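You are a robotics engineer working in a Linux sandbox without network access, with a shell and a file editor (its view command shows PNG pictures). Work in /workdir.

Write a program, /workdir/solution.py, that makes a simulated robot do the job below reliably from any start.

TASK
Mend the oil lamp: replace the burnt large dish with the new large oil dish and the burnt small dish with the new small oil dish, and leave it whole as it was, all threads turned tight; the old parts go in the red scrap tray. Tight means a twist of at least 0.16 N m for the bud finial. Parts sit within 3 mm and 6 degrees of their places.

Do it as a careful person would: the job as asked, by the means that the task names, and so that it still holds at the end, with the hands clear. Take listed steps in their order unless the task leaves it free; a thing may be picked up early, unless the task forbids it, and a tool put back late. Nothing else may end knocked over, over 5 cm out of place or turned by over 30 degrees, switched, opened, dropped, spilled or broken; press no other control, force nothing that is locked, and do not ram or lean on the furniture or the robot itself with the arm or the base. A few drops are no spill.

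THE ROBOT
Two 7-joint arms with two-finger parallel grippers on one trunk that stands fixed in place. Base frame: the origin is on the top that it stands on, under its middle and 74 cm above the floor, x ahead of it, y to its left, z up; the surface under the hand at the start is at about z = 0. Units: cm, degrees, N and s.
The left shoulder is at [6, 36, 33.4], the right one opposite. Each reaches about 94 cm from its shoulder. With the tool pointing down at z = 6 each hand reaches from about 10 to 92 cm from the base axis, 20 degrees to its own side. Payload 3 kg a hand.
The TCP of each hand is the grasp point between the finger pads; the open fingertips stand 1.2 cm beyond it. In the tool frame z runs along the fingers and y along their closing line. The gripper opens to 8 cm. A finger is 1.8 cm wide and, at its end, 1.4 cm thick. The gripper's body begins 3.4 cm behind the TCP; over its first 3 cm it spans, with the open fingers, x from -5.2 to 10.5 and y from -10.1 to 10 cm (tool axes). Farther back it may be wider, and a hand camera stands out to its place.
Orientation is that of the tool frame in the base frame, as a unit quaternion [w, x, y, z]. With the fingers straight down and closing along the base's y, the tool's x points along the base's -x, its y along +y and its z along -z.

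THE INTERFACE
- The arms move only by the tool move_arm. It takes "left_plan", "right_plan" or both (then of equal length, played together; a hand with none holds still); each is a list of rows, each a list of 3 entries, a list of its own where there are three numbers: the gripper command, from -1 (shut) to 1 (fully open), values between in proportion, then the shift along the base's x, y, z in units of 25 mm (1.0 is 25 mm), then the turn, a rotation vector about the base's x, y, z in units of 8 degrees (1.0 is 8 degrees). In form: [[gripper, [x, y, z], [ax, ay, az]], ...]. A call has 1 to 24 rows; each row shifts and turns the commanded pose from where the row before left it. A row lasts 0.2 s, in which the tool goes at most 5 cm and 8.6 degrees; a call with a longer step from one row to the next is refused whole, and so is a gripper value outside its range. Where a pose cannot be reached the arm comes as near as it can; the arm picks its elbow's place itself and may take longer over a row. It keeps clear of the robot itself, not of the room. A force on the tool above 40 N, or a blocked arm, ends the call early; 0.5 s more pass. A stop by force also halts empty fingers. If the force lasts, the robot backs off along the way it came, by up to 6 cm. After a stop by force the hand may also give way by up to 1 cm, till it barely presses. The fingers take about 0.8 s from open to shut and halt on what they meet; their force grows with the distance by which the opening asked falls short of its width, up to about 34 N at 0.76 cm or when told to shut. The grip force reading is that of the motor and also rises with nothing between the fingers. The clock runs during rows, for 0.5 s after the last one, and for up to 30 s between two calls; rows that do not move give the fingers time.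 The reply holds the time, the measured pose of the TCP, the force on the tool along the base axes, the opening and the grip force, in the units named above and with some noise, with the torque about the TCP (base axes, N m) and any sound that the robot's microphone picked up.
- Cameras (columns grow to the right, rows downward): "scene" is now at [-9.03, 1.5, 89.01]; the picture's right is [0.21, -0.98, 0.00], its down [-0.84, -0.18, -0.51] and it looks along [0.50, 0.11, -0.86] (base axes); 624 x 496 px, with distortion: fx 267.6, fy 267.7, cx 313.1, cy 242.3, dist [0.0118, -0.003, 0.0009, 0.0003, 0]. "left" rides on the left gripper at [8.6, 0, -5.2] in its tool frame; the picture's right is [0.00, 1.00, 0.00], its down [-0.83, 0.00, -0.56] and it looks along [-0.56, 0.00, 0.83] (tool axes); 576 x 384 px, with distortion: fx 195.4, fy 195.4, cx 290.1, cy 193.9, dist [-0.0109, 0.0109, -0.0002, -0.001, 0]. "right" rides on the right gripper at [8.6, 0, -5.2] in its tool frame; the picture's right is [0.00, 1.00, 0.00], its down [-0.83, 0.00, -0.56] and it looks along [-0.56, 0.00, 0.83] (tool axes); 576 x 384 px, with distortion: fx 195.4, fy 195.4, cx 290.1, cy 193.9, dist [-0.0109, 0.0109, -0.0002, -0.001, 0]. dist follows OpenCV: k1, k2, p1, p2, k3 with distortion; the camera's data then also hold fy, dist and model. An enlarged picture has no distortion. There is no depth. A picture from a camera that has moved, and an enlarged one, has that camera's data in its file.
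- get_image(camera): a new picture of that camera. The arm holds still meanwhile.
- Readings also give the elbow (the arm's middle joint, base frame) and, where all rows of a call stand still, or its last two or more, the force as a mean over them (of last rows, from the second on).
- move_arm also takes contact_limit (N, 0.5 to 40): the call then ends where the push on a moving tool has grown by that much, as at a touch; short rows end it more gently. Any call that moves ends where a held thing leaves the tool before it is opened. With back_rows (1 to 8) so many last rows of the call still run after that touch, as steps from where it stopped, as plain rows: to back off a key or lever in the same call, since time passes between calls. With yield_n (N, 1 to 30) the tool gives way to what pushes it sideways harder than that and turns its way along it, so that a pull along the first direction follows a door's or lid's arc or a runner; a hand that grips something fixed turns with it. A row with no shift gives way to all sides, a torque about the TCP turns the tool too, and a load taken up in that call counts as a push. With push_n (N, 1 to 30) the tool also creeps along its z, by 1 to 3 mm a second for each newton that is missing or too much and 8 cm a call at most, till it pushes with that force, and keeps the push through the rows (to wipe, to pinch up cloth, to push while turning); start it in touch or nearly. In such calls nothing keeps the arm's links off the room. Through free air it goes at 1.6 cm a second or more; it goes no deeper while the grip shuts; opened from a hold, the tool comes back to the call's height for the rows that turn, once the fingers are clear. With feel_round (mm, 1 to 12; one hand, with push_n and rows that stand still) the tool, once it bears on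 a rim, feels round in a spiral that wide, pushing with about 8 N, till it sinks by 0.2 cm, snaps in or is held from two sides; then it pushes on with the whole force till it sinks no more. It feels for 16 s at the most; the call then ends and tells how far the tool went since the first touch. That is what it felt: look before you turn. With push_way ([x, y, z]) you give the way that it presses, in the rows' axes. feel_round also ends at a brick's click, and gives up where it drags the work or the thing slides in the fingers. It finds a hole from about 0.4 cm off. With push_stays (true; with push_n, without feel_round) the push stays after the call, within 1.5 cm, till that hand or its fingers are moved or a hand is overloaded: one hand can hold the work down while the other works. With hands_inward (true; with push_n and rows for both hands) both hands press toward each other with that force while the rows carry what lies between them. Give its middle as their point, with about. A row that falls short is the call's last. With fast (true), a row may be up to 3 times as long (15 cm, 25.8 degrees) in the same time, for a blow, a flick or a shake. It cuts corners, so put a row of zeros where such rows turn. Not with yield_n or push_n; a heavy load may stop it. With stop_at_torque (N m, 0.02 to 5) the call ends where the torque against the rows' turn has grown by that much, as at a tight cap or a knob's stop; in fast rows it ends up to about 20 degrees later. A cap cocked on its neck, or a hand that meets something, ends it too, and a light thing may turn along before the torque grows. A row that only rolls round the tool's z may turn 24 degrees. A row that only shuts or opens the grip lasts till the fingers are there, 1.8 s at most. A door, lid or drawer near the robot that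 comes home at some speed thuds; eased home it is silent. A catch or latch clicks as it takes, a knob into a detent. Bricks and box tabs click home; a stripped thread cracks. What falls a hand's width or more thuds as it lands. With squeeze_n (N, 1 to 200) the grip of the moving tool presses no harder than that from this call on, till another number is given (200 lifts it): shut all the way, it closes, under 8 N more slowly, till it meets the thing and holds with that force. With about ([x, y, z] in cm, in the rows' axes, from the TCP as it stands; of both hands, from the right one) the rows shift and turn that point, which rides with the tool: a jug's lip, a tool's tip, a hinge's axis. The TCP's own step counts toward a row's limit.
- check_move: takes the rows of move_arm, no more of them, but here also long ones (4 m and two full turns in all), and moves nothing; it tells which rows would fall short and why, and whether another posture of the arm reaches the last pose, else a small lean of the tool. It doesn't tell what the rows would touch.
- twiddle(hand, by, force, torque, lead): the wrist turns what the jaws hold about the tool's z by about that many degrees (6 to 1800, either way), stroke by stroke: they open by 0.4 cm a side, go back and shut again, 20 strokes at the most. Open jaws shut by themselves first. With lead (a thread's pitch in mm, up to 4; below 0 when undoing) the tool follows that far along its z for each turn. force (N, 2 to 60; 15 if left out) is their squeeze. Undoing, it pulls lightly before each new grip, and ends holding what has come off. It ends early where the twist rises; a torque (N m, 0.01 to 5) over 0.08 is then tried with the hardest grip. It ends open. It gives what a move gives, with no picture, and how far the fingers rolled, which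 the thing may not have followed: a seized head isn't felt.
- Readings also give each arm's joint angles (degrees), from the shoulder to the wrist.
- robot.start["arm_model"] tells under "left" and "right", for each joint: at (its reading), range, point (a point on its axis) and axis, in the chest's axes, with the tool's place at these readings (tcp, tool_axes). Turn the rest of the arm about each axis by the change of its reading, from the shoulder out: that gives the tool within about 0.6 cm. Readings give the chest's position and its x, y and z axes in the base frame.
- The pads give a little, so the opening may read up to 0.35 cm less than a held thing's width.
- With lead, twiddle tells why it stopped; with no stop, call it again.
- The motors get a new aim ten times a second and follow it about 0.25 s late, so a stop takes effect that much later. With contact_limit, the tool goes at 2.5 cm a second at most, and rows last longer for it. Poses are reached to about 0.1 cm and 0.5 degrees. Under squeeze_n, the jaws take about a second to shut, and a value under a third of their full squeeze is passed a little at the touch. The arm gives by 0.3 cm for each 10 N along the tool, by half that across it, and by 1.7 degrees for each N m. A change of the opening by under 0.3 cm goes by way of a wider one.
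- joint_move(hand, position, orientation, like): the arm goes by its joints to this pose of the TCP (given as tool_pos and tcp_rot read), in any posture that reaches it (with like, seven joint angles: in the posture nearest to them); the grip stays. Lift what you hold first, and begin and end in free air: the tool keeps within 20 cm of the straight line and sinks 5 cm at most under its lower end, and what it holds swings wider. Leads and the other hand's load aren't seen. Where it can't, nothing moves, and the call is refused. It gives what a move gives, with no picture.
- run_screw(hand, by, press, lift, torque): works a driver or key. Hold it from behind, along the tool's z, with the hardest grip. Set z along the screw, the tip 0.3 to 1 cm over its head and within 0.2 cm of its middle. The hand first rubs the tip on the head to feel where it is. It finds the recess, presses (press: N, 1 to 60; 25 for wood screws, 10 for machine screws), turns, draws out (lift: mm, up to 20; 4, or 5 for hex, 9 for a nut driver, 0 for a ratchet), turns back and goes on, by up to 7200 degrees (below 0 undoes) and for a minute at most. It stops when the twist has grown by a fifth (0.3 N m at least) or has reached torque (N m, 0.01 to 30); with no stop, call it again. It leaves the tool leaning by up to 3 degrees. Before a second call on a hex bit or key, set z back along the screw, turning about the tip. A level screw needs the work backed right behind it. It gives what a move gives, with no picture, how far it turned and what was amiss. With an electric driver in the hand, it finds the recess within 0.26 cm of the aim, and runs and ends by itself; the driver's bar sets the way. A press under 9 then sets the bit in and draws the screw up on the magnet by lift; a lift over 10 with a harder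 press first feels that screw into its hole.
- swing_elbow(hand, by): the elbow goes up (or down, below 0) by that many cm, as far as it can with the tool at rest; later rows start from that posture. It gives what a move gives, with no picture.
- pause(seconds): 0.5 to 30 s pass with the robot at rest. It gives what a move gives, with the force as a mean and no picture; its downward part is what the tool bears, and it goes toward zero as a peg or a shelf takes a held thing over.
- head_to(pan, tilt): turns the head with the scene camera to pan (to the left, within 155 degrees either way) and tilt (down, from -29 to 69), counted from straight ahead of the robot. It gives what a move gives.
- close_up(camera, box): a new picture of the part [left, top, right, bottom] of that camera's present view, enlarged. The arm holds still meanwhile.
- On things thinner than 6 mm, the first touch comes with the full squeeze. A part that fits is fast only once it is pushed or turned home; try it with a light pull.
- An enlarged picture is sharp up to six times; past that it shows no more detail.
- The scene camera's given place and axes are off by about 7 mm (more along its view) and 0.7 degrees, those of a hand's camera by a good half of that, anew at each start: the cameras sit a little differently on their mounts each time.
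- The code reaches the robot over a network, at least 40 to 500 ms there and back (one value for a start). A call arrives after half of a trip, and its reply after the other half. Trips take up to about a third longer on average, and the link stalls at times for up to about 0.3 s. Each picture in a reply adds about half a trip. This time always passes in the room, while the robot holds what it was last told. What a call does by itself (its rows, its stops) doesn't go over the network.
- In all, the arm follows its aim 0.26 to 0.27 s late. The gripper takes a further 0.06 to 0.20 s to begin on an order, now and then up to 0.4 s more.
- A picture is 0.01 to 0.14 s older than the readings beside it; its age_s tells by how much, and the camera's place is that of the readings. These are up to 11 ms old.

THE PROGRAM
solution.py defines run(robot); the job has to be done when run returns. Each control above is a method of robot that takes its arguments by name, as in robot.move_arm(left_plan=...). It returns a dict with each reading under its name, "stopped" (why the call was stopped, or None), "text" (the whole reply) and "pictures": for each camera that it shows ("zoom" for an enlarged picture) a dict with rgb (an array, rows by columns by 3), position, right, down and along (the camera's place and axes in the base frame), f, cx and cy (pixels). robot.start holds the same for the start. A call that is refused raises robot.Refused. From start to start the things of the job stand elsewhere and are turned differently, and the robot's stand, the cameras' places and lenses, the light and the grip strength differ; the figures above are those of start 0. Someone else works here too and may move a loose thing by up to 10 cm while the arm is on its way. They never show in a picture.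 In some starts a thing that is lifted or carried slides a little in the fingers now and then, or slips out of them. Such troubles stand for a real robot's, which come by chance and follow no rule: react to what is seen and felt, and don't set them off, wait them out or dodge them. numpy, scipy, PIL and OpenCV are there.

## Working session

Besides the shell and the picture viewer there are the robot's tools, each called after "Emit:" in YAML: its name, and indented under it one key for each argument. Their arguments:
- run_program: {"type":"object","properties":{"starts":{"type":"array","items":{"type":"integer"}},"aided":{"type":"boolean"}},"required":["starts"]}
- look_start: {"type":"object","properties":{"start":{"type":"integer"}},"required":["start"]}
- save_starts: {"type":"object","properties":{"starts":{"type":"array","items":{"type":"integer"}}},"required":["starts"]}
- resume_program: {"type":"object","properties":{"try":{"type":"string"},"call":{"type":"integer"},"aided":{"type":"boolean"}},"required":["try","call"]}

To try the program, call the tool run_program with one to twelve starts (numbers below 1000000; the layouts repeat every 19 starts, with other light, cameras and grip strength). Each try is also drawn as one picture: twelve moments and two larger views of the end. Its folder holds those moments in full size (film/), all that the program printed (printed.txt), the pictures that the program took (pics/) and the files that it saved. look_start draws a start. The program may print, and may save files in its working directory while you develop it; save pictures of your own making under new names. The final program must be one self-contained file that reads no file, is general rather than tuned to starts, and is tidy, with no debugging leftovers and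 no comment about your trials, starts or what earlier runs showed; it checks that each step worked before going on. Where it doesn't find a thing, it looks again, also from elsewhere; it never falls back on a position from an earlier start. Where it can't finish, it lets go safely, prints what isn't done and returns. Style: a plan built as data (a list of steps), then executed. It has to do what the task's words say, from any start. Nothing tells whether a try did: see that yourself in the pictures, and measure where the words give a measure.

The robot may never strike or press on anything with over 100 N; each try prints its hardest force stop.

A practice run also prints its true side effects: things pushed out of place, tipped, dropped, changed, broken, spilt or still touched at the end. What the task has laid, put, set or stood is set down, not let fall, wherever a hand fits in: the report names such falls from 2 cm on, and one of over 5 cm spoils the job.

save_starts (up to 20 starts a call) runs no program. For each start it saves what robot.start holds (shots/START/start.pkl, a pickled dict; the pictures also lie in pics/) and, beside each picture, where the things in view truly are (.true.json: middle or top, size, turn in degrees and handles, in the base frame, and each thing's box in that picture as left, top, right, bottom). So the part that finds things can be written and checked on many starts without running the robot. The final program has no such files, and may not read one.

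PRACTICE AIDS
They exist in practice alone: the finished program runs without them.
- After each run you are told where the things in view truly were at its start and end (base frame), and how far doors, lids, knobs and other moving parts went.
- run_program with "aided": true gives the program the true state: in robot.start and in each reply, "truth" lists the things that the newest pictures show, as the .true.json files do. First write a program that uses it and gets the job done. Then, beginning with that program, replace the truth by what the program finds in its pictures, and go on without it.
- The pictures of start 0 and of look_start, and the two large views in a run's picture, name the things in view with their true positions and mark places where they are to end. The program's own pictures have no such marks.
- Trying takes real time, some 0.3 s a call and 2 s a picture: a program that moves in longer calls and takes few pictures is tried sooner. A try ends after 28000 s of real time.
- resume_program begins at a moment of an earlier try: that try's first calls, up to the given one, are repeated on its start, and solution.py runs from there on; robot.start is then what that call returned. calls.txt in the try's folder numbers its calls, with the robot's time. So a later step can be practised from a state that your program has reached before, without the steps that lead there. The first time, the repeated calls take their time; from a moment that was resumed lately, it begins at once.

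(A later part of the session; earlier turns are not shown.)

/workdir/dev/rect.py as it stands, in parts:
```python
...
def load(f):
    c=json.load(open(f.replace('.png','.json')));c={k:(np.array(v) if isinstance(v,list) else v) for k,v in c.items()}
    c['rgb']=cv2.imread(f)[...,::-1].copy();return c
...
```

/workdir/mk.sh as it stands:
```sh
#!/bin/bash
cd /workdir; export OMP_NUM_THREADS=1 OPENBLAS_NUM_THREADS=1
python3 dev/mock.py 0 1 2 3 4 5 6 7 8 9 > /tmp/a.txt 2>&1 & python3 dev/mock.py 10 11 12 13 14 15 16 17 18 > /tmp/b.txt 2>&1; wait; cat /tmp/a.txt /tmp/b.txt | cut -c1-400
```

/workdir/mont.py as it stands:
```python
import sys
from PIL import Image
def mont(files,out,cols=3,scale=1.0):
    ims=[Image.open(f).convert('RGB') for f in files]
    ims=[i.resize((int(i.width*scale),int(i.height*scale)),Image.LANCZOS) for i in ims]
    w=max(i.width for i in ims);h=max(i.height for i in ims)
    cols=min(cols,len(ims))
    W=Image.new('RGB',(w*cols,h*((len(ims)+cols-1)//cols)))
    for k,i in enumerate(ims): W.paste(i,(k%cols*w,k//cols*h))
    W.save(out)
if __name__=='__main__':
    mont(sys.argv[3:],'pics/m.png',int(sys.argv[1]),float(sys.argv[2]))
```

Emit:
run_program:
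  starts: [0,2,4,5,9,12,15,16]
  aided: true

```text
start 0: the program ran to its end; ended at 400 s after 216 calls; force stops 0; side effects: none; picture: runs/016_start0/film.png
truly, at the start (base frame, cm): oil lamp foot middle [18.1, 2.9, 5.7], turned -102.0 degrees; large oil dish middle [21.8, 53.3, 1.0], turned -80.0 degrees; small oil dish middle [35.7, 25.2, 1.0], turned -61.0 degrees; bud finial middle [18.1, 2.9, 13.5], turned -102.0 degrees; burnt large dish middle [17.7, 3.0, 5.4], turned -102.0 degrees; burnt small dish middle [17.8, 3.0, 11.3], turned -102.0 degrees; scrap top [29.0, -21.0, 0.4], turned -90.0 degrees; leaflet middle [58.1, 15.4, 13.3], turned -87.0 degrees
truly, at the end (base frame, cm): oil lamp foot middle [18.1, 2.9, 5.7], turned -101.0 degrees; large oil dish middle [18.0, 3.3, 5.4], turned -174.0 degrees; lamp stem middle [18.0, 2.9, 7.5], turned -87.0 degrees; small oil dish middle [36.0, 25.5, 1.0], turned -61.0 degrees; bud finial middle [57.0, -21.0, 2.9], turned 38.0 degrees; burnt large dish middle [23.5, -20.7, 1.4], turned -111.0 degrees; burnt small dish middle [36.4, -16.5, 1.4], turned 159.0 degrees; scrap top [29.0, -21.0, 0.4], turned -90.0 degrees; leaflet middle [58.1, 15.4, 13.3], turned -87.0 degrees; red scrap tray middle [29.0, -21.0, 1.1], turned -90.0 degrees
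== fit the new small dish 340.6 386.1 / <run_path>.Trouble: stopped in row 4 (left hand): the force on the tool changed by as much as was asked; the commanded pose now lies on the row's line

start 2: the program ran to its end; ended at 502 s after 291 calls; force stops 0; side effects: none; picture: runs/016_start2/film.png
truly, at the start (base frame, cm): oil lamp foot middle [40.6, -15.1, 5.7], turned -34.0 degrees; large oil dish middle [13.6, -16.1, 1.0], turned -161.0 degrees; lamp stem middle [40.6, -15.1, 7.5], turned -34.0 degrees; small oil dish middle [27.9, 9.1, 1.0], turned 124.0 degrees; bud finial middle [40.6, -15.1, 13.5], turned -34.0 degrees; burnt large dish middle [40.4, -15.4, 5.4], turned -34.0 degrees; burnt small dish middle [40.5, -15.3, 11.3], turned -34.0 degrees; scrap top [56.6, -36.8, 0.4], turned -45.0 degrees; leaflet middle [62.6, 3.4, 13.3], turned -45.0 degrees; red scrap tray middle [56.6, -36.8, 1.1], turned -45.0 degrees
truly, at the end (base frame, cm): oil lamp foot middle [40.6, -15.1, 5.7], turned -34.0 degrees; large oil dish middle [40.6, -14.7, 5.4], turned -179.0 degrees; lamp stem middle [40.6, -15.0, 7.5], turned -43.0 degrees; small oil dish middle [40.8, -14.9, 11.3], turned 109.0 degrees; bud finial middle [40.6, -15.1, 13.5], turned 121.0 degrees; burnt large dish middle [60.3, -33.3, 1.4], turned 21.0 degrees; burnt small dish middle [51.2, -42.2, 1.4], turned -40.0 degrees; scrap top [56.6, -36.8, 0.4], turned -45.0 degrees; leaflet middle [62.6, 3.4, 13.3], turned -45.0 degrees; red scrap tray middle [56.6, -36.8, 1.1], turned -45.0 degrees
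== screw the finial on tight 368.4 338.0 /    off stem lamp [0.  0.2 0. ] tilt 0 yaw 0

start 4: the program ran to its end; ended at 231 s after 134 calls; force stops 0; side effects: ol lower burnt was dropped, not set down; picture: runs/016_start4/film.png
truly, at the start (base frame, cm): oil lamp foot middle [32.6, -17.4, 5.7], turned -85.0 degrees; large oil dish middle [17.0, 0.7, 1.0], turned -45.0 degrees; lamp stem middle [32.6, -17.4, 7.5], turned -85.0 degrees; small oil dish middle [9.1, 19.4, 1.0], turned -156.0 degrees; bud finial middle [32.6, -17.4, 13.5], turned -85.0 degrees; burnt large dish middle [32.3, -17.4, 5.4], turned -85.0 degrees; burnt small dish middle [32.4, -17.4, 11.3], turned -85.0 degrees; scrap top [56.6, -36.8, 0.4], turned -45.0 degrees; leaflet middle [64.5, 0.2, 13.3], turned -44.0 degrees; red scrap tray middle [56.6, -36.8, 1.1], turned -45.0 degrees
truly, at the end (base frame, cm): oil lamp foot middle [32.6, -17.4, 5.7], turned -85.0 degrees; large oil dish middle [17.0, 0.7, 1.0], turned -45.0 degrees; lamp stem middle [42.1, -2.9, 2.8], turned -43.0 degrees; small oil dish middle [9.1, 19.4, 1.0], turned -156.0 degrees; bud finial middle [51.1, -15.1, 2.9], turned -176.0 degrees; burnt large dish middle [39.7, -17.0, 2.2], turned -64.0 degrees; burnt small dish middle [48.3, -38.8, 1.4], turned -84.0 degrees; scrap top [56.8, -36.8, 0.4], turned -45.0 degrees; leaflet middle [64.5, 0.2, 13.3], turned -44.0 degrees; red scrap tray middle [56.8, -36.8, 1.1], turned -45.0 degrees
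== put the burnt large dish in the tray 206.8 183.8 / <run_path>.Trouble: the right hand was stopped on its way: stopped in row 8 (right hand): the held thing left the tool; the commanded pose is now the

start 5: the program ran to its end; ended at 240 s after 136 calls; force stops 0; side effects: none; picture: runs/016_start5/film.png
truly, at the start (base frame, cm): oil lamp foot middle [20.6, -15.4, 5.7], turned -61.0 degrees; large oil dish middle [30.4, -33.1, 1.0], turned -91.0 degrees; small oil dish middle [13.7, 2.4, 1.0], turned 108.0 degrees; bud finial middle [20.6, -15.4, 13.5], turned -61.0 degrees; burnt large dish middle [20.3, -15.5, 5.4], turned -61.0 degrees; burnt small dish middle [20.4, -15.5, 11.3], turned -61.0 degrees; leaflet middle [52.4, -30.4, 13.3], turned -88.0 degrees
truly, at the end (base frame, cm): oil lamp foot middle [20.6, -15.4, 5.7], turned -60.0 degrees; large oil dish middle [30.4, -33.1, 1.0], turned -91.0 degrees; lamp stem middle [53.5, 21.0, 2.8], turned -63.0 degrees; small oil dish middle [13.7, 2.4, 1.0], turned 108.0 degrees; bud finial middle [51.0, 6.0, 2.9], turned -153.0 degrees; burnt large dish middle [20.3, -15.6, 5.4], turned -61.0 degrees; burnt small dish middle [31.3, -55.8, 1.4], turned 171.0 degrees; leaflet middle [52.4, -30.4, 13.3], turned -88.0 degrees
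== put the burnt large dish in the tray 219.8 193.9 / <run_path>.Trouble: stopped in row 8 (right hand): the held thing left the tool; the commanded pose is now the measured one

start 9: the program ran to its end; ended at 229 s after 124 calls; force stops 0; side effects: none; picture: runs/016_start9/film.png
truly, at the start (base frame, cm): oil lamp foot middle [35.2, -21.1, 5.7], turned -84.0 degrees; large oil dish middle [51.3, 13.2, 1.0], turned 160.0 degrees; lamp stem middle [35.2, -21.1, 7.5], turned -84.0 degrees; small oil dish middle [42.0, 28.9, 1.0], turned -147.0 degrees; bud finial middle [35.2, -21.1, 13.5], turned -84.0 degrees; burnt large dish middle [34.9, -21.1, 5.4], turned -84.0 degrees; burnt small dish middle [35.0, -21.1, 11.3], turned -84.0 degrees; scrap top [34.0, -46.0, 0.4], turned -90.0 degrees; leaflet middle [61.4, -26.2, 13.3], turned -85.0 degrees; red scrap tray middle [34.0, -46.0, 1.1], turned -90.0 degrees
truly, at the end (base frame, cm): oil lamp foot middle [35.2, -21.1, 5.7], turned -84.0 degrees; large oil dish middle [51.3, 13.2, 1.0], turned 160.0 degrees; lamp stem middle [42.0, -3.0, 2.8], turned -87.0 degrees; small oil dish middle [42.0, 28.9, 1.0], turned -147.0 degrees; bud finial middle [63.1, 30.0, 2.9], turned -173.0 degrees; burnt large dish middle [39.1, -45.8, 1.4], turned -114.0 degrees; burnt small dish middle [26.5, -45.9, 1.4], turned -99.0 degrees; scrap top [34.0, -46.0, 0.4], turned -90.0 degrees; leaflet middle [61.4, -26.2, 13.3], turned -85.0 degrees
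== fit the new large dish 217.3 143.1 / <run_path>.Trouble: stopped in row 5 (left hand): the force on the tool changed by as much as was asked; the commanded pose now lies on the row's line

start 12: the program ran to its end; ended at 279 s after 168 calls; force stops 0; side effects: ol stem is still touched; picture: runs/016_start12/film.png
truly, at the start (base frame, cm): oil lamp foot middle [50.9, 13.3, 5.7], turned -100.0 degrees; large oil dish middle [19.9, 10.4, 1.0], turned 17.0 degrees; lamp stem middle [50.9, 13.3, 7.5], turned -100.0 degrees; small oil dish middle [34.8, 42.4, 1.0], turned -32.0 degrees; bud finial middle [50.9, 13.3, 13.5], turned -100.0 degrees; burnt large dish middle [50.6, 13.4, 5.4], turned -100.0 degrees; burnt small dish middle [50.7, 13.3, 11.3], turned -100.0 degrees; scrap top [39.0, -21.0, 0.4], turned -90.0 degrees; leaflet middle [69.7, 9.4, 13.3], turned -91.0 degrees; red scrap tray middle [39.0, -21.0, 1.1], turned -90.0 degrees
truly, at the end (base frame, cm): oil lamp foot middle [50.9, 13.2, 5.7], turned -101.0 degrees; large oil dish middle [50.7, 12.9, 5.4], turned -28.0 degrees; lamp stem middle [50.8, 13.2, 11.2], turned -99.0 degrees; small oil dish middle [34.8, 42.4, 1.0], turned -32.0 degrees; bud finial middle [33.0, 24.0, 2.9], turned 170.0 degrees; burnt large dish middle [44.3, -20.7, 1.4], turned -167.0 degrees; burnt small dish middle [31.8, -25.1, 1.4], turned 159.0 degrees; scrap top [39.0, -21.0, 0.4], turned -90.0 degrees; leaflet middle [69.7, 9.4, 13.3], turned -91.0 degrees; red scrap tray middle [39.0, -21.0, 1.1], turned -90.0 degrees
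== fit the stem 8.1 249.9 / <run_path>.Trouble: not seated 3.6800000000000015

start 15: the program ran to its end; ended at 298 s after 160 calls; force stops 0; side effects: none; picture: runs/016_start15/film.png
truly, at the start (base frame, cm): oil lamp foot middle [25.4, -27.2, 5.7], turned -52.0 degrees; large oil dish middle [19.8, -4.4, 1.0], turned 29.0 degrees; lamp stem middle [25.4, -27.2, 7.5], turned -52.0 degrees; small oil dish middle [37.5, 22.9, 1.0], turned -161.0 degrees; bud finial middle [25.4, -27.2, 13.5], turned -52.0 degrees; burnt large dish middle [25.1, -27.4, 5.4], turned -52.0 degrees; burnt small dish middle [25.2, -27.4, 11.3], turned -52.0 degrees; scrap top [34.0, -56.0, 0.4], turned -90.0 degrees; leaflet middle [55.6, -22.7, 13.3], turned -95.0 degrees; red scrap tray middle [34.0, -56.0, 1.1], turned -90.0 degrees
truly, at the end (base frame, cm): oil lamp foot middle [25.4, -27.2, 5.7], turned -52.0 degrees; large oil dish middle [19.8, -4.4, 1.0], turned 29.0 degrees; small oil dish middle [37.5, 22.9, 1.0], turned -161.0 degrees; burnt large dish middle [39.3, -55.8, 1.4], turned -144.0 degrees; burnt small dish middle [26.6, -60.3, 1.4], turned -84.0 degrees; scrap top [34.0, -56.0, 0.4], turned -90.0 degrees; leaflet middle [55.6, -22.7, 13.3], turned -95.0 degrees; red scrap tray middle [34.0, -56.0, 1.1], turned -90.0 degrees
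== fit the new large dish 248.4 278.7 / <run_path>.Trouble: stopped in row 5 (left hand): the force on the tool changed by as much as was asked; the commanded pose now lies on the row's line

start 16: the program ran to its end; ended at 516 s after 287 calls; force stops 0; side effects: none; picture: runs/016_start16/film.png
truly, at the start (base frame, cm): oil lamp foot middle [21.3, -31.3, 5.7], turned -107.0 degrees; large oil dish middle [16.1, -10.5, 1.0], turned -29.0 degrees; small oil dish middle [17.2, 8.2, 1.0], turned -49.0 degrees; bud finial middle [21.3, -31.3, 13.5], turned -107.0 degrees; burnt large dish middle [21.0, -31.2, 5.4], turned -107.0 degrees; burnt small dish middle [21.1, -31.2, 11.3], turned -107.0 degrees; leaflet middle [57.5, -33.6, 13.3], turned -89.0 degrees
truly, at the end (base frame, cm): oil lamp foot middle [21.3, -31.3, 5.7], turned -107.0 degrees; large oil dish middle [16.1, -10.5, 1.0], turned -29.0 degrees; small oil dish middle [17.2, 8.2, 1.0], turned -49.0 degrees; bud finial middle [35.9, -15.1, 2.9], turned 75.0 degrees; burnt large dish middle [29.4, -54.0, 1.4], turned -36.0 degrees; burnt small dish middle [16.6, -60.1, 1.4], turned -96.0 degrees; scrap top [24.0, -56.0, 0.4], turned -90.0 degrees; red scrap tray middle [24.0, -56.0, 1.1], turned -90.0 degrees; leaflet middle [57.5, -33.6, 13.3], turned -89.0 degrees
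== fit the new large dish 463.9 503.0 / <run_path>.Trouble: no hand can bring the new large dish to the lamp
```

```bash
cd /workdir && cat > lg.sh <<'E'
#!/bin/bash
# lg.sh RUN [n]
sed -E 's/stopped in row ([0-9]+) \((left|right) hand\): /r\1 /; s/the force on the tool changed by as much as was asked/touch/; s/; the commanded pose[^[]*//; s/the force on the tool.*/touch/; s/ +/ /g; s/\[ /[/g; s/ \]/]/g; s/ \[-?[0-9]+( -?[0-9]+){6}\]//; s/err \[0. 0. 0.\] \[0. 0. 0.\] //' runs/$1/log.txt | grep -v -E '^ (File|~|\^)|STOP.*touch \[\]' | tail -${2:-40} | cut -c1-220
E
chmod +x lg.sh; ./lg.sh 016_start2 100
```

```text
== find the lamp, the new dishes and the tray 0.0 0.0
 off foot lamp [-1.4 -0.5 0.] tilt 0 yaw 0
 off burnt large dish lamp [-1.42 -0.53 0.] tilt 0 yaw 20
 off stem lamp [-1.4 -0.5 0.] tilt 0 yaw 0
 off burnt small dish lamp [-1.38 -0.52 0.] tilt 0 yaw 20
 off finial lamp [-1.4 -0.5 0.] tilt 0 yaw 0
== unscrew the finial 3.7 23.3
stroke 270.0
undo 0.00 [40.59 -15.12 13.93] err [-0.01 0. 0.02] [0.2 0.1 0.3] F [4.2 -2.2 -0.6] M [0.01 0.01 0.01] w 2.44 
undo 0.07 [40.64 -15.08 13.93] err [0.08 0. -0.] [0.4 -0.4 0.1] F [4.9 3.1 -4.5] M [0.21 0. -0.02] w 2.42 
undo 0.15 [40.63 -15.1 14.03] err [0.06 0. 0.01] [0.2 -0.2 0.2] F [4.2 -0.4 -3.5] M [-0.03 0.09 0.01] w 2.43 
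undo 0.22 [40.6 -15.1 14.16] err [0.04 0. 0.03] [-0.1 -0.4 0.3] F [1.7 -3.8 0.9] M [0.01 0.02 0.03] w 2.42 
undo 0.30 [40.55 -15.15 14.18] err [-0.12 0. -0.01] [0. -0.1 -0.] F [-2.8 1.7 0.8] M [0.04 -0.03 0.03] w 2.43 
undo 0.38 [40.55 -15.15 14.28] err [-0.08 0.01 -0.01] [0.2 -0.1 0.8] F [-1.9 1. -1.5] M [0.06 -0.05 0.01] w 2.42 
undo 0.45 [40.61 -15.1 14.31] err [-0.06 -0.03 -0.02] [0. 0.4 -0.2] F [-0.6 -1. -0.2] M [-0.02 0. 0.] w 2.44 
 STOP right 103.7 r3 touch[]
pull [40.61 -15.1 14.31] F [-0.7 -0.2 -0.6] M [0. 0. 0.01] w 2.44 r3 touch
undo 0.53 [40.56 -15.14 14.43] err [-0.09 0. -0.] [-0.1 0.4 0.2] F [1.4 -0.3 -3.1] M [-0.04 -0.02 0.02] w 2.43 
 STOP right 115.6 r3 touch[]
pull [40.56 -15.14 14.43] F [-1.3 -1.2 -0.9] M [0.01 -0.03 0.04] w 2.43 r3 touch
undo 0.60 [40.6 -15.16 14.4] err [-0.09 -0.05 -0.09] [-0.2 0.4 0.2] F [-0.2 -0.5 -0.1] M [-0.02 0.01 0.01] w 2.44 
pull [40.57 -15.18 15.05] err [-0.12 -0.07 -0.04] [-0.2 0.4 0.3] F [-0.5 0.1 -1.3] M [0.02 -0.03 0.01] w 2.44 
== stand the finial aside 3.7 129.6
 STOP right 138.0 r16 touch[]
lower 0.02 [47.95 -69.03 3.22] F [-0.4 0.4 -0.4] M [-0.04 -0.01 0.01] w 2.44 r16 touch
== put the burnt small dish in the tray 3.7 140.8
burnt small dish right tray None
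 STOP right 159.9 r16 touch[]
lower 0.06 [53.89 -38.84 2.44] F [-0.5 0. -0.1] M [0.03 0.01 0.] w 0.34 r16 touch
== stand the stem aside 3.7 162.8
stem right table None
 STOP right 186.4 r17 touch[]
lower 0.02 [63.04 -62.96 3.63] F [0.8 0. -2.5] M [-0.01 -0.02 -0.01] w 2.77 r17 touch
== put the burnt large dish in the tray 3.7 189.3
burnt large dish right tray None
 STOP right 210.7 r17 touch[]
lower 0.02 [58.18 -27.7 2.42] F [-0.2 -1.1 0.5] M [0.03 0.02 -0.01] w 0.39 r17 touch
== fit the new large dish 3.7 214.1
new large dish left lamp None
 off new large dish table [0.03 0.49 0.] tilt 0 yaw -35
new large dish left lamp None
 STOP left 267.4 r7 touch[]
lower 6.65 [46.04 -16.62 13.08] F [0.3 -0.9 -2.2] M [-0.06 -0.12 0.04] w 0.36 r7 touch
 STOP left 270.9 r5 touch[]
lower 6.34 [46.02 -16.63 12.77] F [-0.6 -2. -1.7] M [-0.08 -0.1 0.05] w 0.36 r5 touch
 STOP left 279.4 r3 touch[]
lower -0.02 [46.05 -16.68 6.41] F [0. -0.5 -1.2] M [-0.06 -0.04 0.] w 0.36 r3 touch
== fit the stem 282.7 225.0
stem right lamp None
 STOP right 310.4 r11 touch[]
lower 5.21 [40.61 -15.04 13.51] F [-0.8 -0.5 -2.5] M [0.03 0.04 0.] w 2.56 r11 touch
 STOP right 313.3 r5 touch[]
lower 4.90 [40.54 -15.05 13.2] F [-0.3 -0.2 -3.3] M [-0.02 -0.02 0.] w 2.56 r5 touch
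 STOP right 318.2 r11 touch[]
lower 2.84 [40.67 -15.04 11.14] F [-1.4 -2.3 -1.1] M [-0.05 0.06 0.02] w 2.56 r11 touch
 STOP right 322.2 r7 touch[]
lower 2.21 [40.57 -15.15 10.51] F [1. -0.2 -2.2] M [0. 0. 0.02] w 2.56 r7 touch
 STOP right 325.8 r9 touch[]
lower 1.32 [40.6 -15.14 9.62] F [1.2 0.1 -1.9] M [0.01 -0.02 0.02] w 2.56 r9 touch
 STOP right 330.1 r13 touch[]
lower 0.09 [40.63 -15.14 8.39] F [0.9 0.4 -2.2] M [0.03 0.02 0.] w 2.56 r13 touch
== fit the new small dish 287.2 333.6
new small dish left lamp None
 off new small dish table [-0.02 -0.15 0.] tilt 0 yaw 34
new small dish left lamp None
 STOP left 362.7 r9 touch[]
lower 0.53 [40.84 -19.1 12.79] F [-0.9 -1.3 -2.1] M [-0.07 -0.03 0.] w 0.36 r9 touch
 STOP left 365.6 r5 touch[]
lower 0.06 [40.79 -19.09 12.32] F [-0.2 -0.5 -0.8] M [-0.06 0. 0.01] w 0.36 r5 touch
== screw the finial on tight 368.4 338.0
finial right lamp None
 STOP right 392.1 r5 touch[]
lower 0.12 [40.62 -15.11 14.44] F [-2.1 -5.1 -1.8] M [0.06 -0.04 0.03] w 2.43 r5 touch
stroke 270.0
do 0.62 [40.6 -15.12 14.44] err [-0.02 -0.01 0.01] [0.1 0. 0.1] F [3.2 -4.8 -5.9] M [0.08 -0.01 0.] w 2.43 
do 0.61 [40.57 -15.04 14.34] err [-0.09 0.05 0.] [-0.4 0.4 -0.5] F [-5.5 0.8 5.] M [-0.04 0.02 -0.04] w 2.43 
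do 0.54 [40.57 -15.06 14.25] err [-0.05 0.02 0.01] [0.4 0.2 0.1] F [-3.8 -7.8 8.5] M [0.23 -0.14 0.01] w 2.44 
do 0.46 [40.61 -15.13 14.26] err [0.04 -0.05 -0.02] [0. -0.1 -0.7] F [-3.6 -0.2 8.1] M [0. 0.05 -0.02] w 2.45 
do 0.39 [40.62 -15.1 14.13] err [0.07 -0.08 -0.02] [0.2 0. 0.1] F [-1.1 -2.7 2.] M [0.04 0.02 0.03] w 2.42 
do 0.31 [40.6 -15.09 14.02] err [0.05 -0.05 -0.] [-0.2 -0.1 -1.] F [-3.2 -1.8 6.2] M [0.01 0.07 -0.01] w 2.44 
do 0.24 [40.59 -15.09 13.98] err [0. 0.01 0.09] [0. -0.3 -0.3] F [-2.9 -2. 5.8] M [-0.01 0.04 -0.02] w 2.46 
do 0.16 [40.59 -15.07 13.84] err [0. 0.03 0.01] [0.2 -0. -1.] F [-7.2 0.5 8.3] M [0.15 -0.09 -0.02] w 2.46 
 STOP right 479.6 r14 the torque grew by the amount asked[]
do 0.09 [40.63 -15.07 13.84] F [-0.5 -1.2 0.5] M [0.02 -0.06 0.02] w 2.42 r14 the torque grew by the amount asked; t
 STOP right 499.1 the twist at the wrist rose to the torque asked for []
head pan, tilt: [-21.1, 62.5]
fingers rolled: 15.0
strokes: 2
stopped: the twist at the wrist rose to the torque asked for
twiddled [40.66 -15.06 13.81] err [0.03 0.01 -0.03] [0.2 -0.2 42.] F [-0.19 -0.19 0.07] M [0. -0.04 -0.01] w 3.85 
 off stem lamp [0. 0.2 0.] tilt 0 yaw 0
```

```bash
cd /workdir && for s in 0 4 5 9 12 15 16; do echo "#### $s"; ./lg.sh 016_start$s 200 | grep -E "off|STOP|not seen" ; done; ./lg.sh 016_start12 16
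```

```text
#### 0
 off foot lamp [0.7 -0.1 0.] tilt 0 yaw 0
 off burnt large dish lamp [0.62 -0.07 0.] tilt 0 yaw 24
 off stem lamp [0.7 -0.1 0.] tilt 0 yaw 0
 off burnt small dish lamp [0.62 -0.05 0.] tilt 0 yaw 24
 off finial lamp [0.7 -0.1 0.] tilt 0 yaw 0
 STOP right 117.2 r2 touch[]
 STOP right 133.3 r2 touch[]
 STOP right 158.4 r16 touch[]
 STOP left 211.5 r15 touch[]
 STOP right 243.6 r15 touch[]
 STOP left 275.4 r16 touch[]
 off new large dish table [0.17 0.4 0.] tilt 0 yaw -26
 off new large dish hand [-0.12 0.02 -0.31] tilt 1 yaw 3
 STOP left 319.9 r9 touch[]
 STOP left 323.7 r9 touch[]
 STOP left 331.5 r24 touch[]
 STOP right 364.7 r5 touch[]
 STOP right 368.7 r6 touch[]
 STOP right 373.4 r9 touch[]
 STOP right 377.0 r8 touch[]
 STOP right 382.4 r17 touch[]
 off stem lamp [-0.06 -0.06 -0.19] tilt 0 yaw 0
 off new small dish table [0.37 0.58 0.] tilt 0 yaw -7
 STOP left 399.6 r4 touch[]
#### 4
 off foot lamp [-0.2 1. 0.] tilt 0 yaw 0
 off burnt large dish lamp [-0.17 1.03 0.] tilt 0 yaw -31
 off stem lamp [-0.2 1. 0.] tilt 0 yaw 0
 off burnt small dish lamp [-0.18 1.02 0.] tilt 0 yaw -31
 off finial lamp [-0.2 1. 0.] tilt 0 yaw 0
 STOP left 95.9 r3 touch[]
 STOP left 107.6 r3 touch[]
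 STOP left 128.4 r17 touch[]
 STOP right 174.4 r16 touch[]
 off burnt small dish tray [0.2 -0.01 -0.06] tilt 0 yaw 0
 STOP left 203.8 r17 touch[]
 STOP right 230.9 r8 the held thing left the tool[]
#### 5
 off foot lamp [-1.4 -1.8 0.] tilt 0 yaw 0
 off burnt large dish lamp [-1.41 -1.74 0.] tilt 0 yaw -7
 off stem lamp [-1.4 -1.8 0.] tilt 0 yaw 0
 off burnt small dish lamp [-1.41 -1.79 0.] tilt 0 yaw -7
 off finial lamp [-1.4 -1.8 0.] tilt 0 yaw 0
 not seen stem
 STOP left 103.0 r4 touch[]
 STOP left 114.7 r3 touch[]
 STOP left 137.3 r18 touch[]
 STOP right 184.7 r16 touch[]
 STOP left 216.6 r16 touch[]
 STOP right 240.1 r8 the held thing left the tool[]
#### 9
 off foot lamp [-1.9 0.5 0.] tilt 0 yaw 0
 off burnt large dish lamp [-1.87 0.53 0.] tilt 0 yaw -30
 off stem lamp [-1.9 0.5 0.] tilt 0 yaw 0
 off burnt small dish lamp [-1.88 0.52 0.] tilt 0 yaw -30
 off finial lamp [-1.9 0.5 0.] tilt 0 yaw 0
 STOP left 101.6 r2 touch[]
 STOP left 114.2 r3 touch[]
 STOP left 137.0 r17 touch[]
 STOP left 164.7 r17 touch[]
 STOP left 187.8 r17 touch[]
 STOP left 214.4 r17 touch[]
 off new large dish table [-0.36 -0.65 0.] tilt 0 yaw -2
 STOP left 228.5 r5 touch[]
#### 12
 off foot lamp [-0.7 -0.7 0.] tilt 0 yaw 0
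 off burnt large dish lamp [-0.68 -0.66 0.] tilt 0 yaw 26
 off stem lamp [-0.7 -0.7 0.] tilt 0 yaw 0
 off burnt small dish lamp [-0.68 -0.74 0.] tilt 0 yaw 26
 off finial lamp [-0.7 -0.7 0.] tilt 0 yaw 0
 STOP right 105.5 r4 touch[]
 STOP right 116.4 r3 touch[]
 off finial hand [-0.1 -0.14 -0.6] tilt 1 yaw 0
 STOP right 135.3 r14 touch[]
 STOP right 157.5 r15 touch[]
 STOP right 182.3 r15 touch[]
 STOP right 209.0 r13 touch[]
 STOP right 211.4 r3 touch[]
 off burnt large dish tray [-0.07 -0.13 -0.2] tilt 0 yaw 4
 STOP right 246.1 r3 touch[]
 STOP right 275.4 r14 touch[]
 STOP right 277.6 r2 touch[]
#### 15
 off foot lamp [-0.6 1.8 0.] tilt 0 yaw 0
 off burnt large dish lamp [-0.64 1.8 0.] tilt 0 yaw 2
 off stem lamp [-0.6 1.8 0.] tilt 0 yaw 0
 off burnt small dish lamp [-0.63 1.74 0.] tilt 0 yaw 2
 off finial lamp [-0.6 1.8 0.] tilt 0 yaw 0
 STOP left 102.4 r4 touch[]
 STOP left 114.2 r4 touch[]
 STOP left 135.6 r18 touch[]
 STOP left 158.2 r16 touch[]
 STOP right 207.7 r16 touch[]
 STOP left 242.8 r17 touch[]
 STOP right 275.9 r16 touch[]
 off new large dish table [-0.03 -0.58 0.] tilt 0 yaw 11
 STOP left 297.5 r5 touch[]
#### 16
 off foot lamp [0.7 -1.9 0.] tilt 0 yaw 0
 off burnt large dish lamp [0.72 -1.9 0.] tilt 0 yaw 19
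 off stem lamp [0.7 -1.9 0.] tilt 0 yaw 0
 off burnt small dish lamp [0.71 -1.86 0.] tilt 0 yaw 19
 off finial lamp [0.7 -1.9 0.] tilt 0 yaw 0
 STOP left 195.4 r3 touch[]
 STOP left 207.3 r3 touch[]
 STOP left 217.8 r3 touch[]
 STOP left 226.6 r4 touch[]
 STOP left 235.5 r3 touch[]
 STOP left 245.8 r2 touch[]
 STOP left 255.8 r3 touch[]
 STOP left 265.0 r4 touch[]
 off finial hand [0.12 0.11 -0.08] tilt 0 yaw 0
 STOP left 286.2 r15 touch[]
 STOP left 321.2 r14 touch[]
 STOP right 380.8 r16 touch[]
 STOP left 420.6 r16 touch[]
 STOP left 454.4 r15 touch[]
 off burnt large dish table [6.9 -6.12 0.] tilt 0 yaw 4
 STOP right 499.7 r15 touch[]
 off new large dish table [-0.31 0.42 0.] tilt 0 yaw 25
new large dish right lamp None
new large dish right lamp None
 STOP right 246.1 r3 touch[]
lower 0.01 [51.7 7.58 6.4] F [0.1 -0.9 0.2] M [-0.01 -0.07 -0.02] w 0.39 r3 touch
== fit the stem 8.1 249.9
stem right lamp None
 STOP right 275.4 r14 touch[]
lower 3.72 [50.87 13.27 12.05] F [0.5 0.6 -1.1] M [0. -0.02 0.02] w 2.59 r14 touch
 STOP right 277.6 r2 touch[]
lower 3.68 [50.89 13.27 12.01] F [1.6 0.6 -2.] M [0.03 -0.04 -0.02] w 2.59 r2 touch
Traceback (most recent call last):
<run_path>.Trouble: not seated 3.6800000000000015
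```

```bash
cd /workdir && grep -h -o "w 2\.[5-9][0-9]*" runs/016_*/log.txt | sort | uniq -c | tr '\n' ' '; tail -4 runs/016_start9/calls.txt; ls runs/016_start9/film | tr '\n' ' '; python3 - <<'E'
import glob,pickle
for s in (0,9,15):
    f=sorted(glob.glob(f'/workdir/runs/016_start{s}/v*.pkl'))[-1];d=pickle.load(open(f,'rb'));print(f,d['width'],d['parts'][0][2][:3,3])
E
python3 mont.py 3 1 $(for s in 0 9 15 4 5; do ls runs/016_start$s/pics/*.png | tail -1; done)
```

```text
      6 w 2.56       6 w 2.57       2 w 2.58       2 w 2.59       1 w 2.66       1 w 2.68       1 w 2.7       1 w 2.76       1 w 2.77 121 225.0 s move_arm
122 225.1 s close_up
123 226.5 s move_arm
124 228.5 s move_arm
00_0s.png 01_14s.png 02_35s.png 03_54s.png 04_72s.png 05_90s.png 06_102s.png 07_120s.png 08_140s.png 09_168s.png 10_198s.png 11_229s.png /workdir/runs/016_start0/v034.pkl 1.45 [35.89241634 25.30665812  0.        ]
/workdir/runs/016_start9/v020.pkl 1.38 [51.18713335 12.88990144  0.        ]
/workdir/runs/016_start15/v027.pkl 1.37 [19.64001283 -4.1113755   0.        ]
```

View /workdir/pics/m.png

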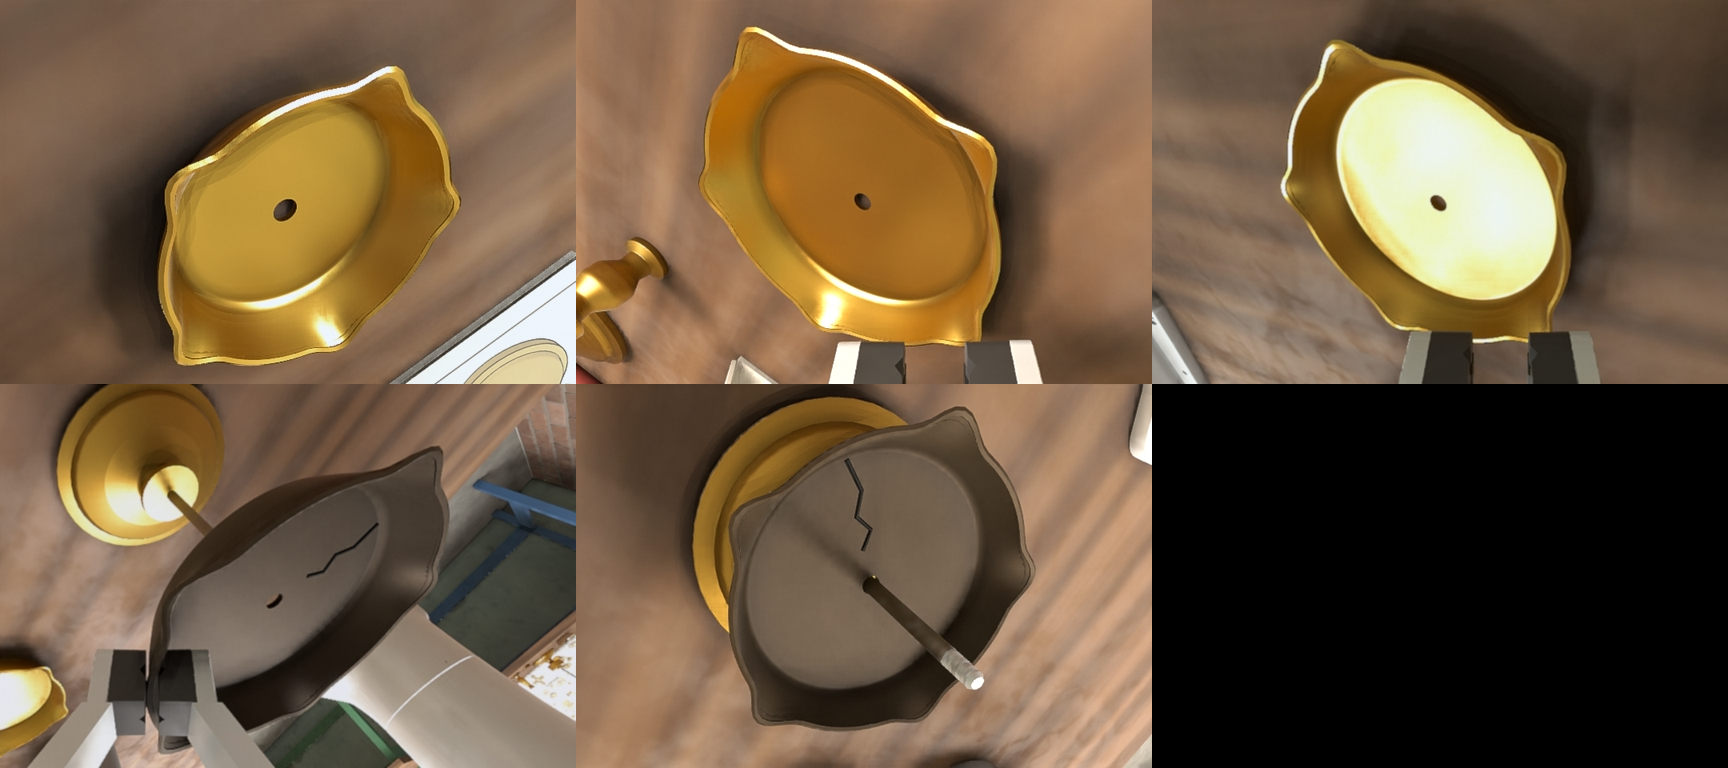

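View /workdir/runs/016_start9/film.png

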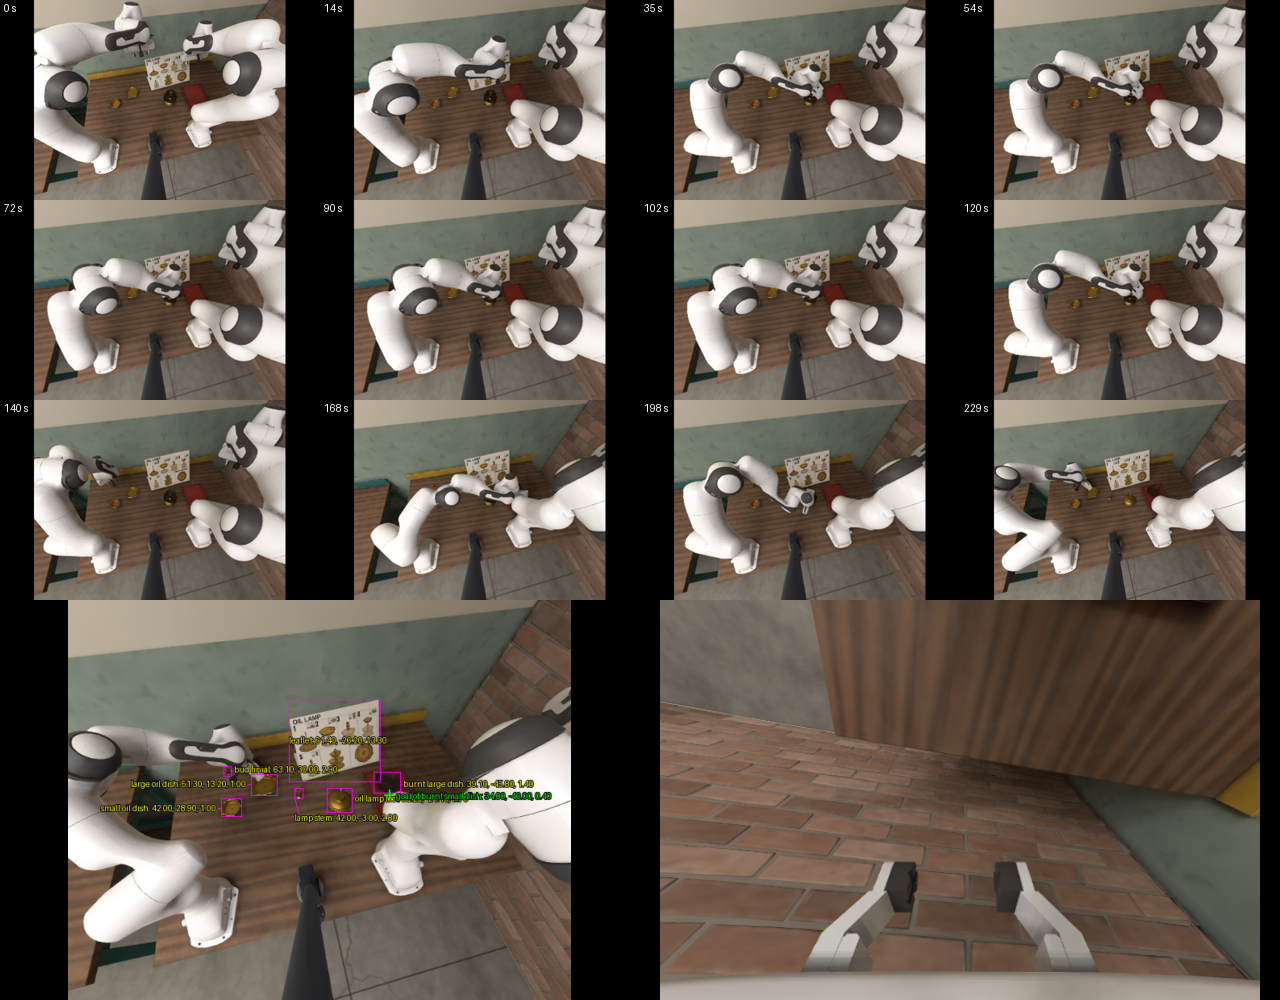

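```bash
cd /workdir
python3 - <<'E'
import glob,pickle,cv2,numpy as np
F=sorted(glob.glob('runs/016_start2/v*.pkl'));out=[]
for f in F:
    d=pickle.load(open(f,'rb'));im=cv2.resize(d['pic']['rgb'],None,fx=.5,fy=.5,interpolation=cv2.INTER_AREA).copy()
    cv2.putText(im,f[-7:-4],(3,14),0,.5,(0,255,255),1);out.append(im)
while len(out)%6: out.append(out[0]*0)
cv2.imwrite('pics/m.png',np.vstack([np.hstack(out[k:k+6]) for k in range(0,len(out),6)])[...,::-1])
E
```

```text
(no output)
```

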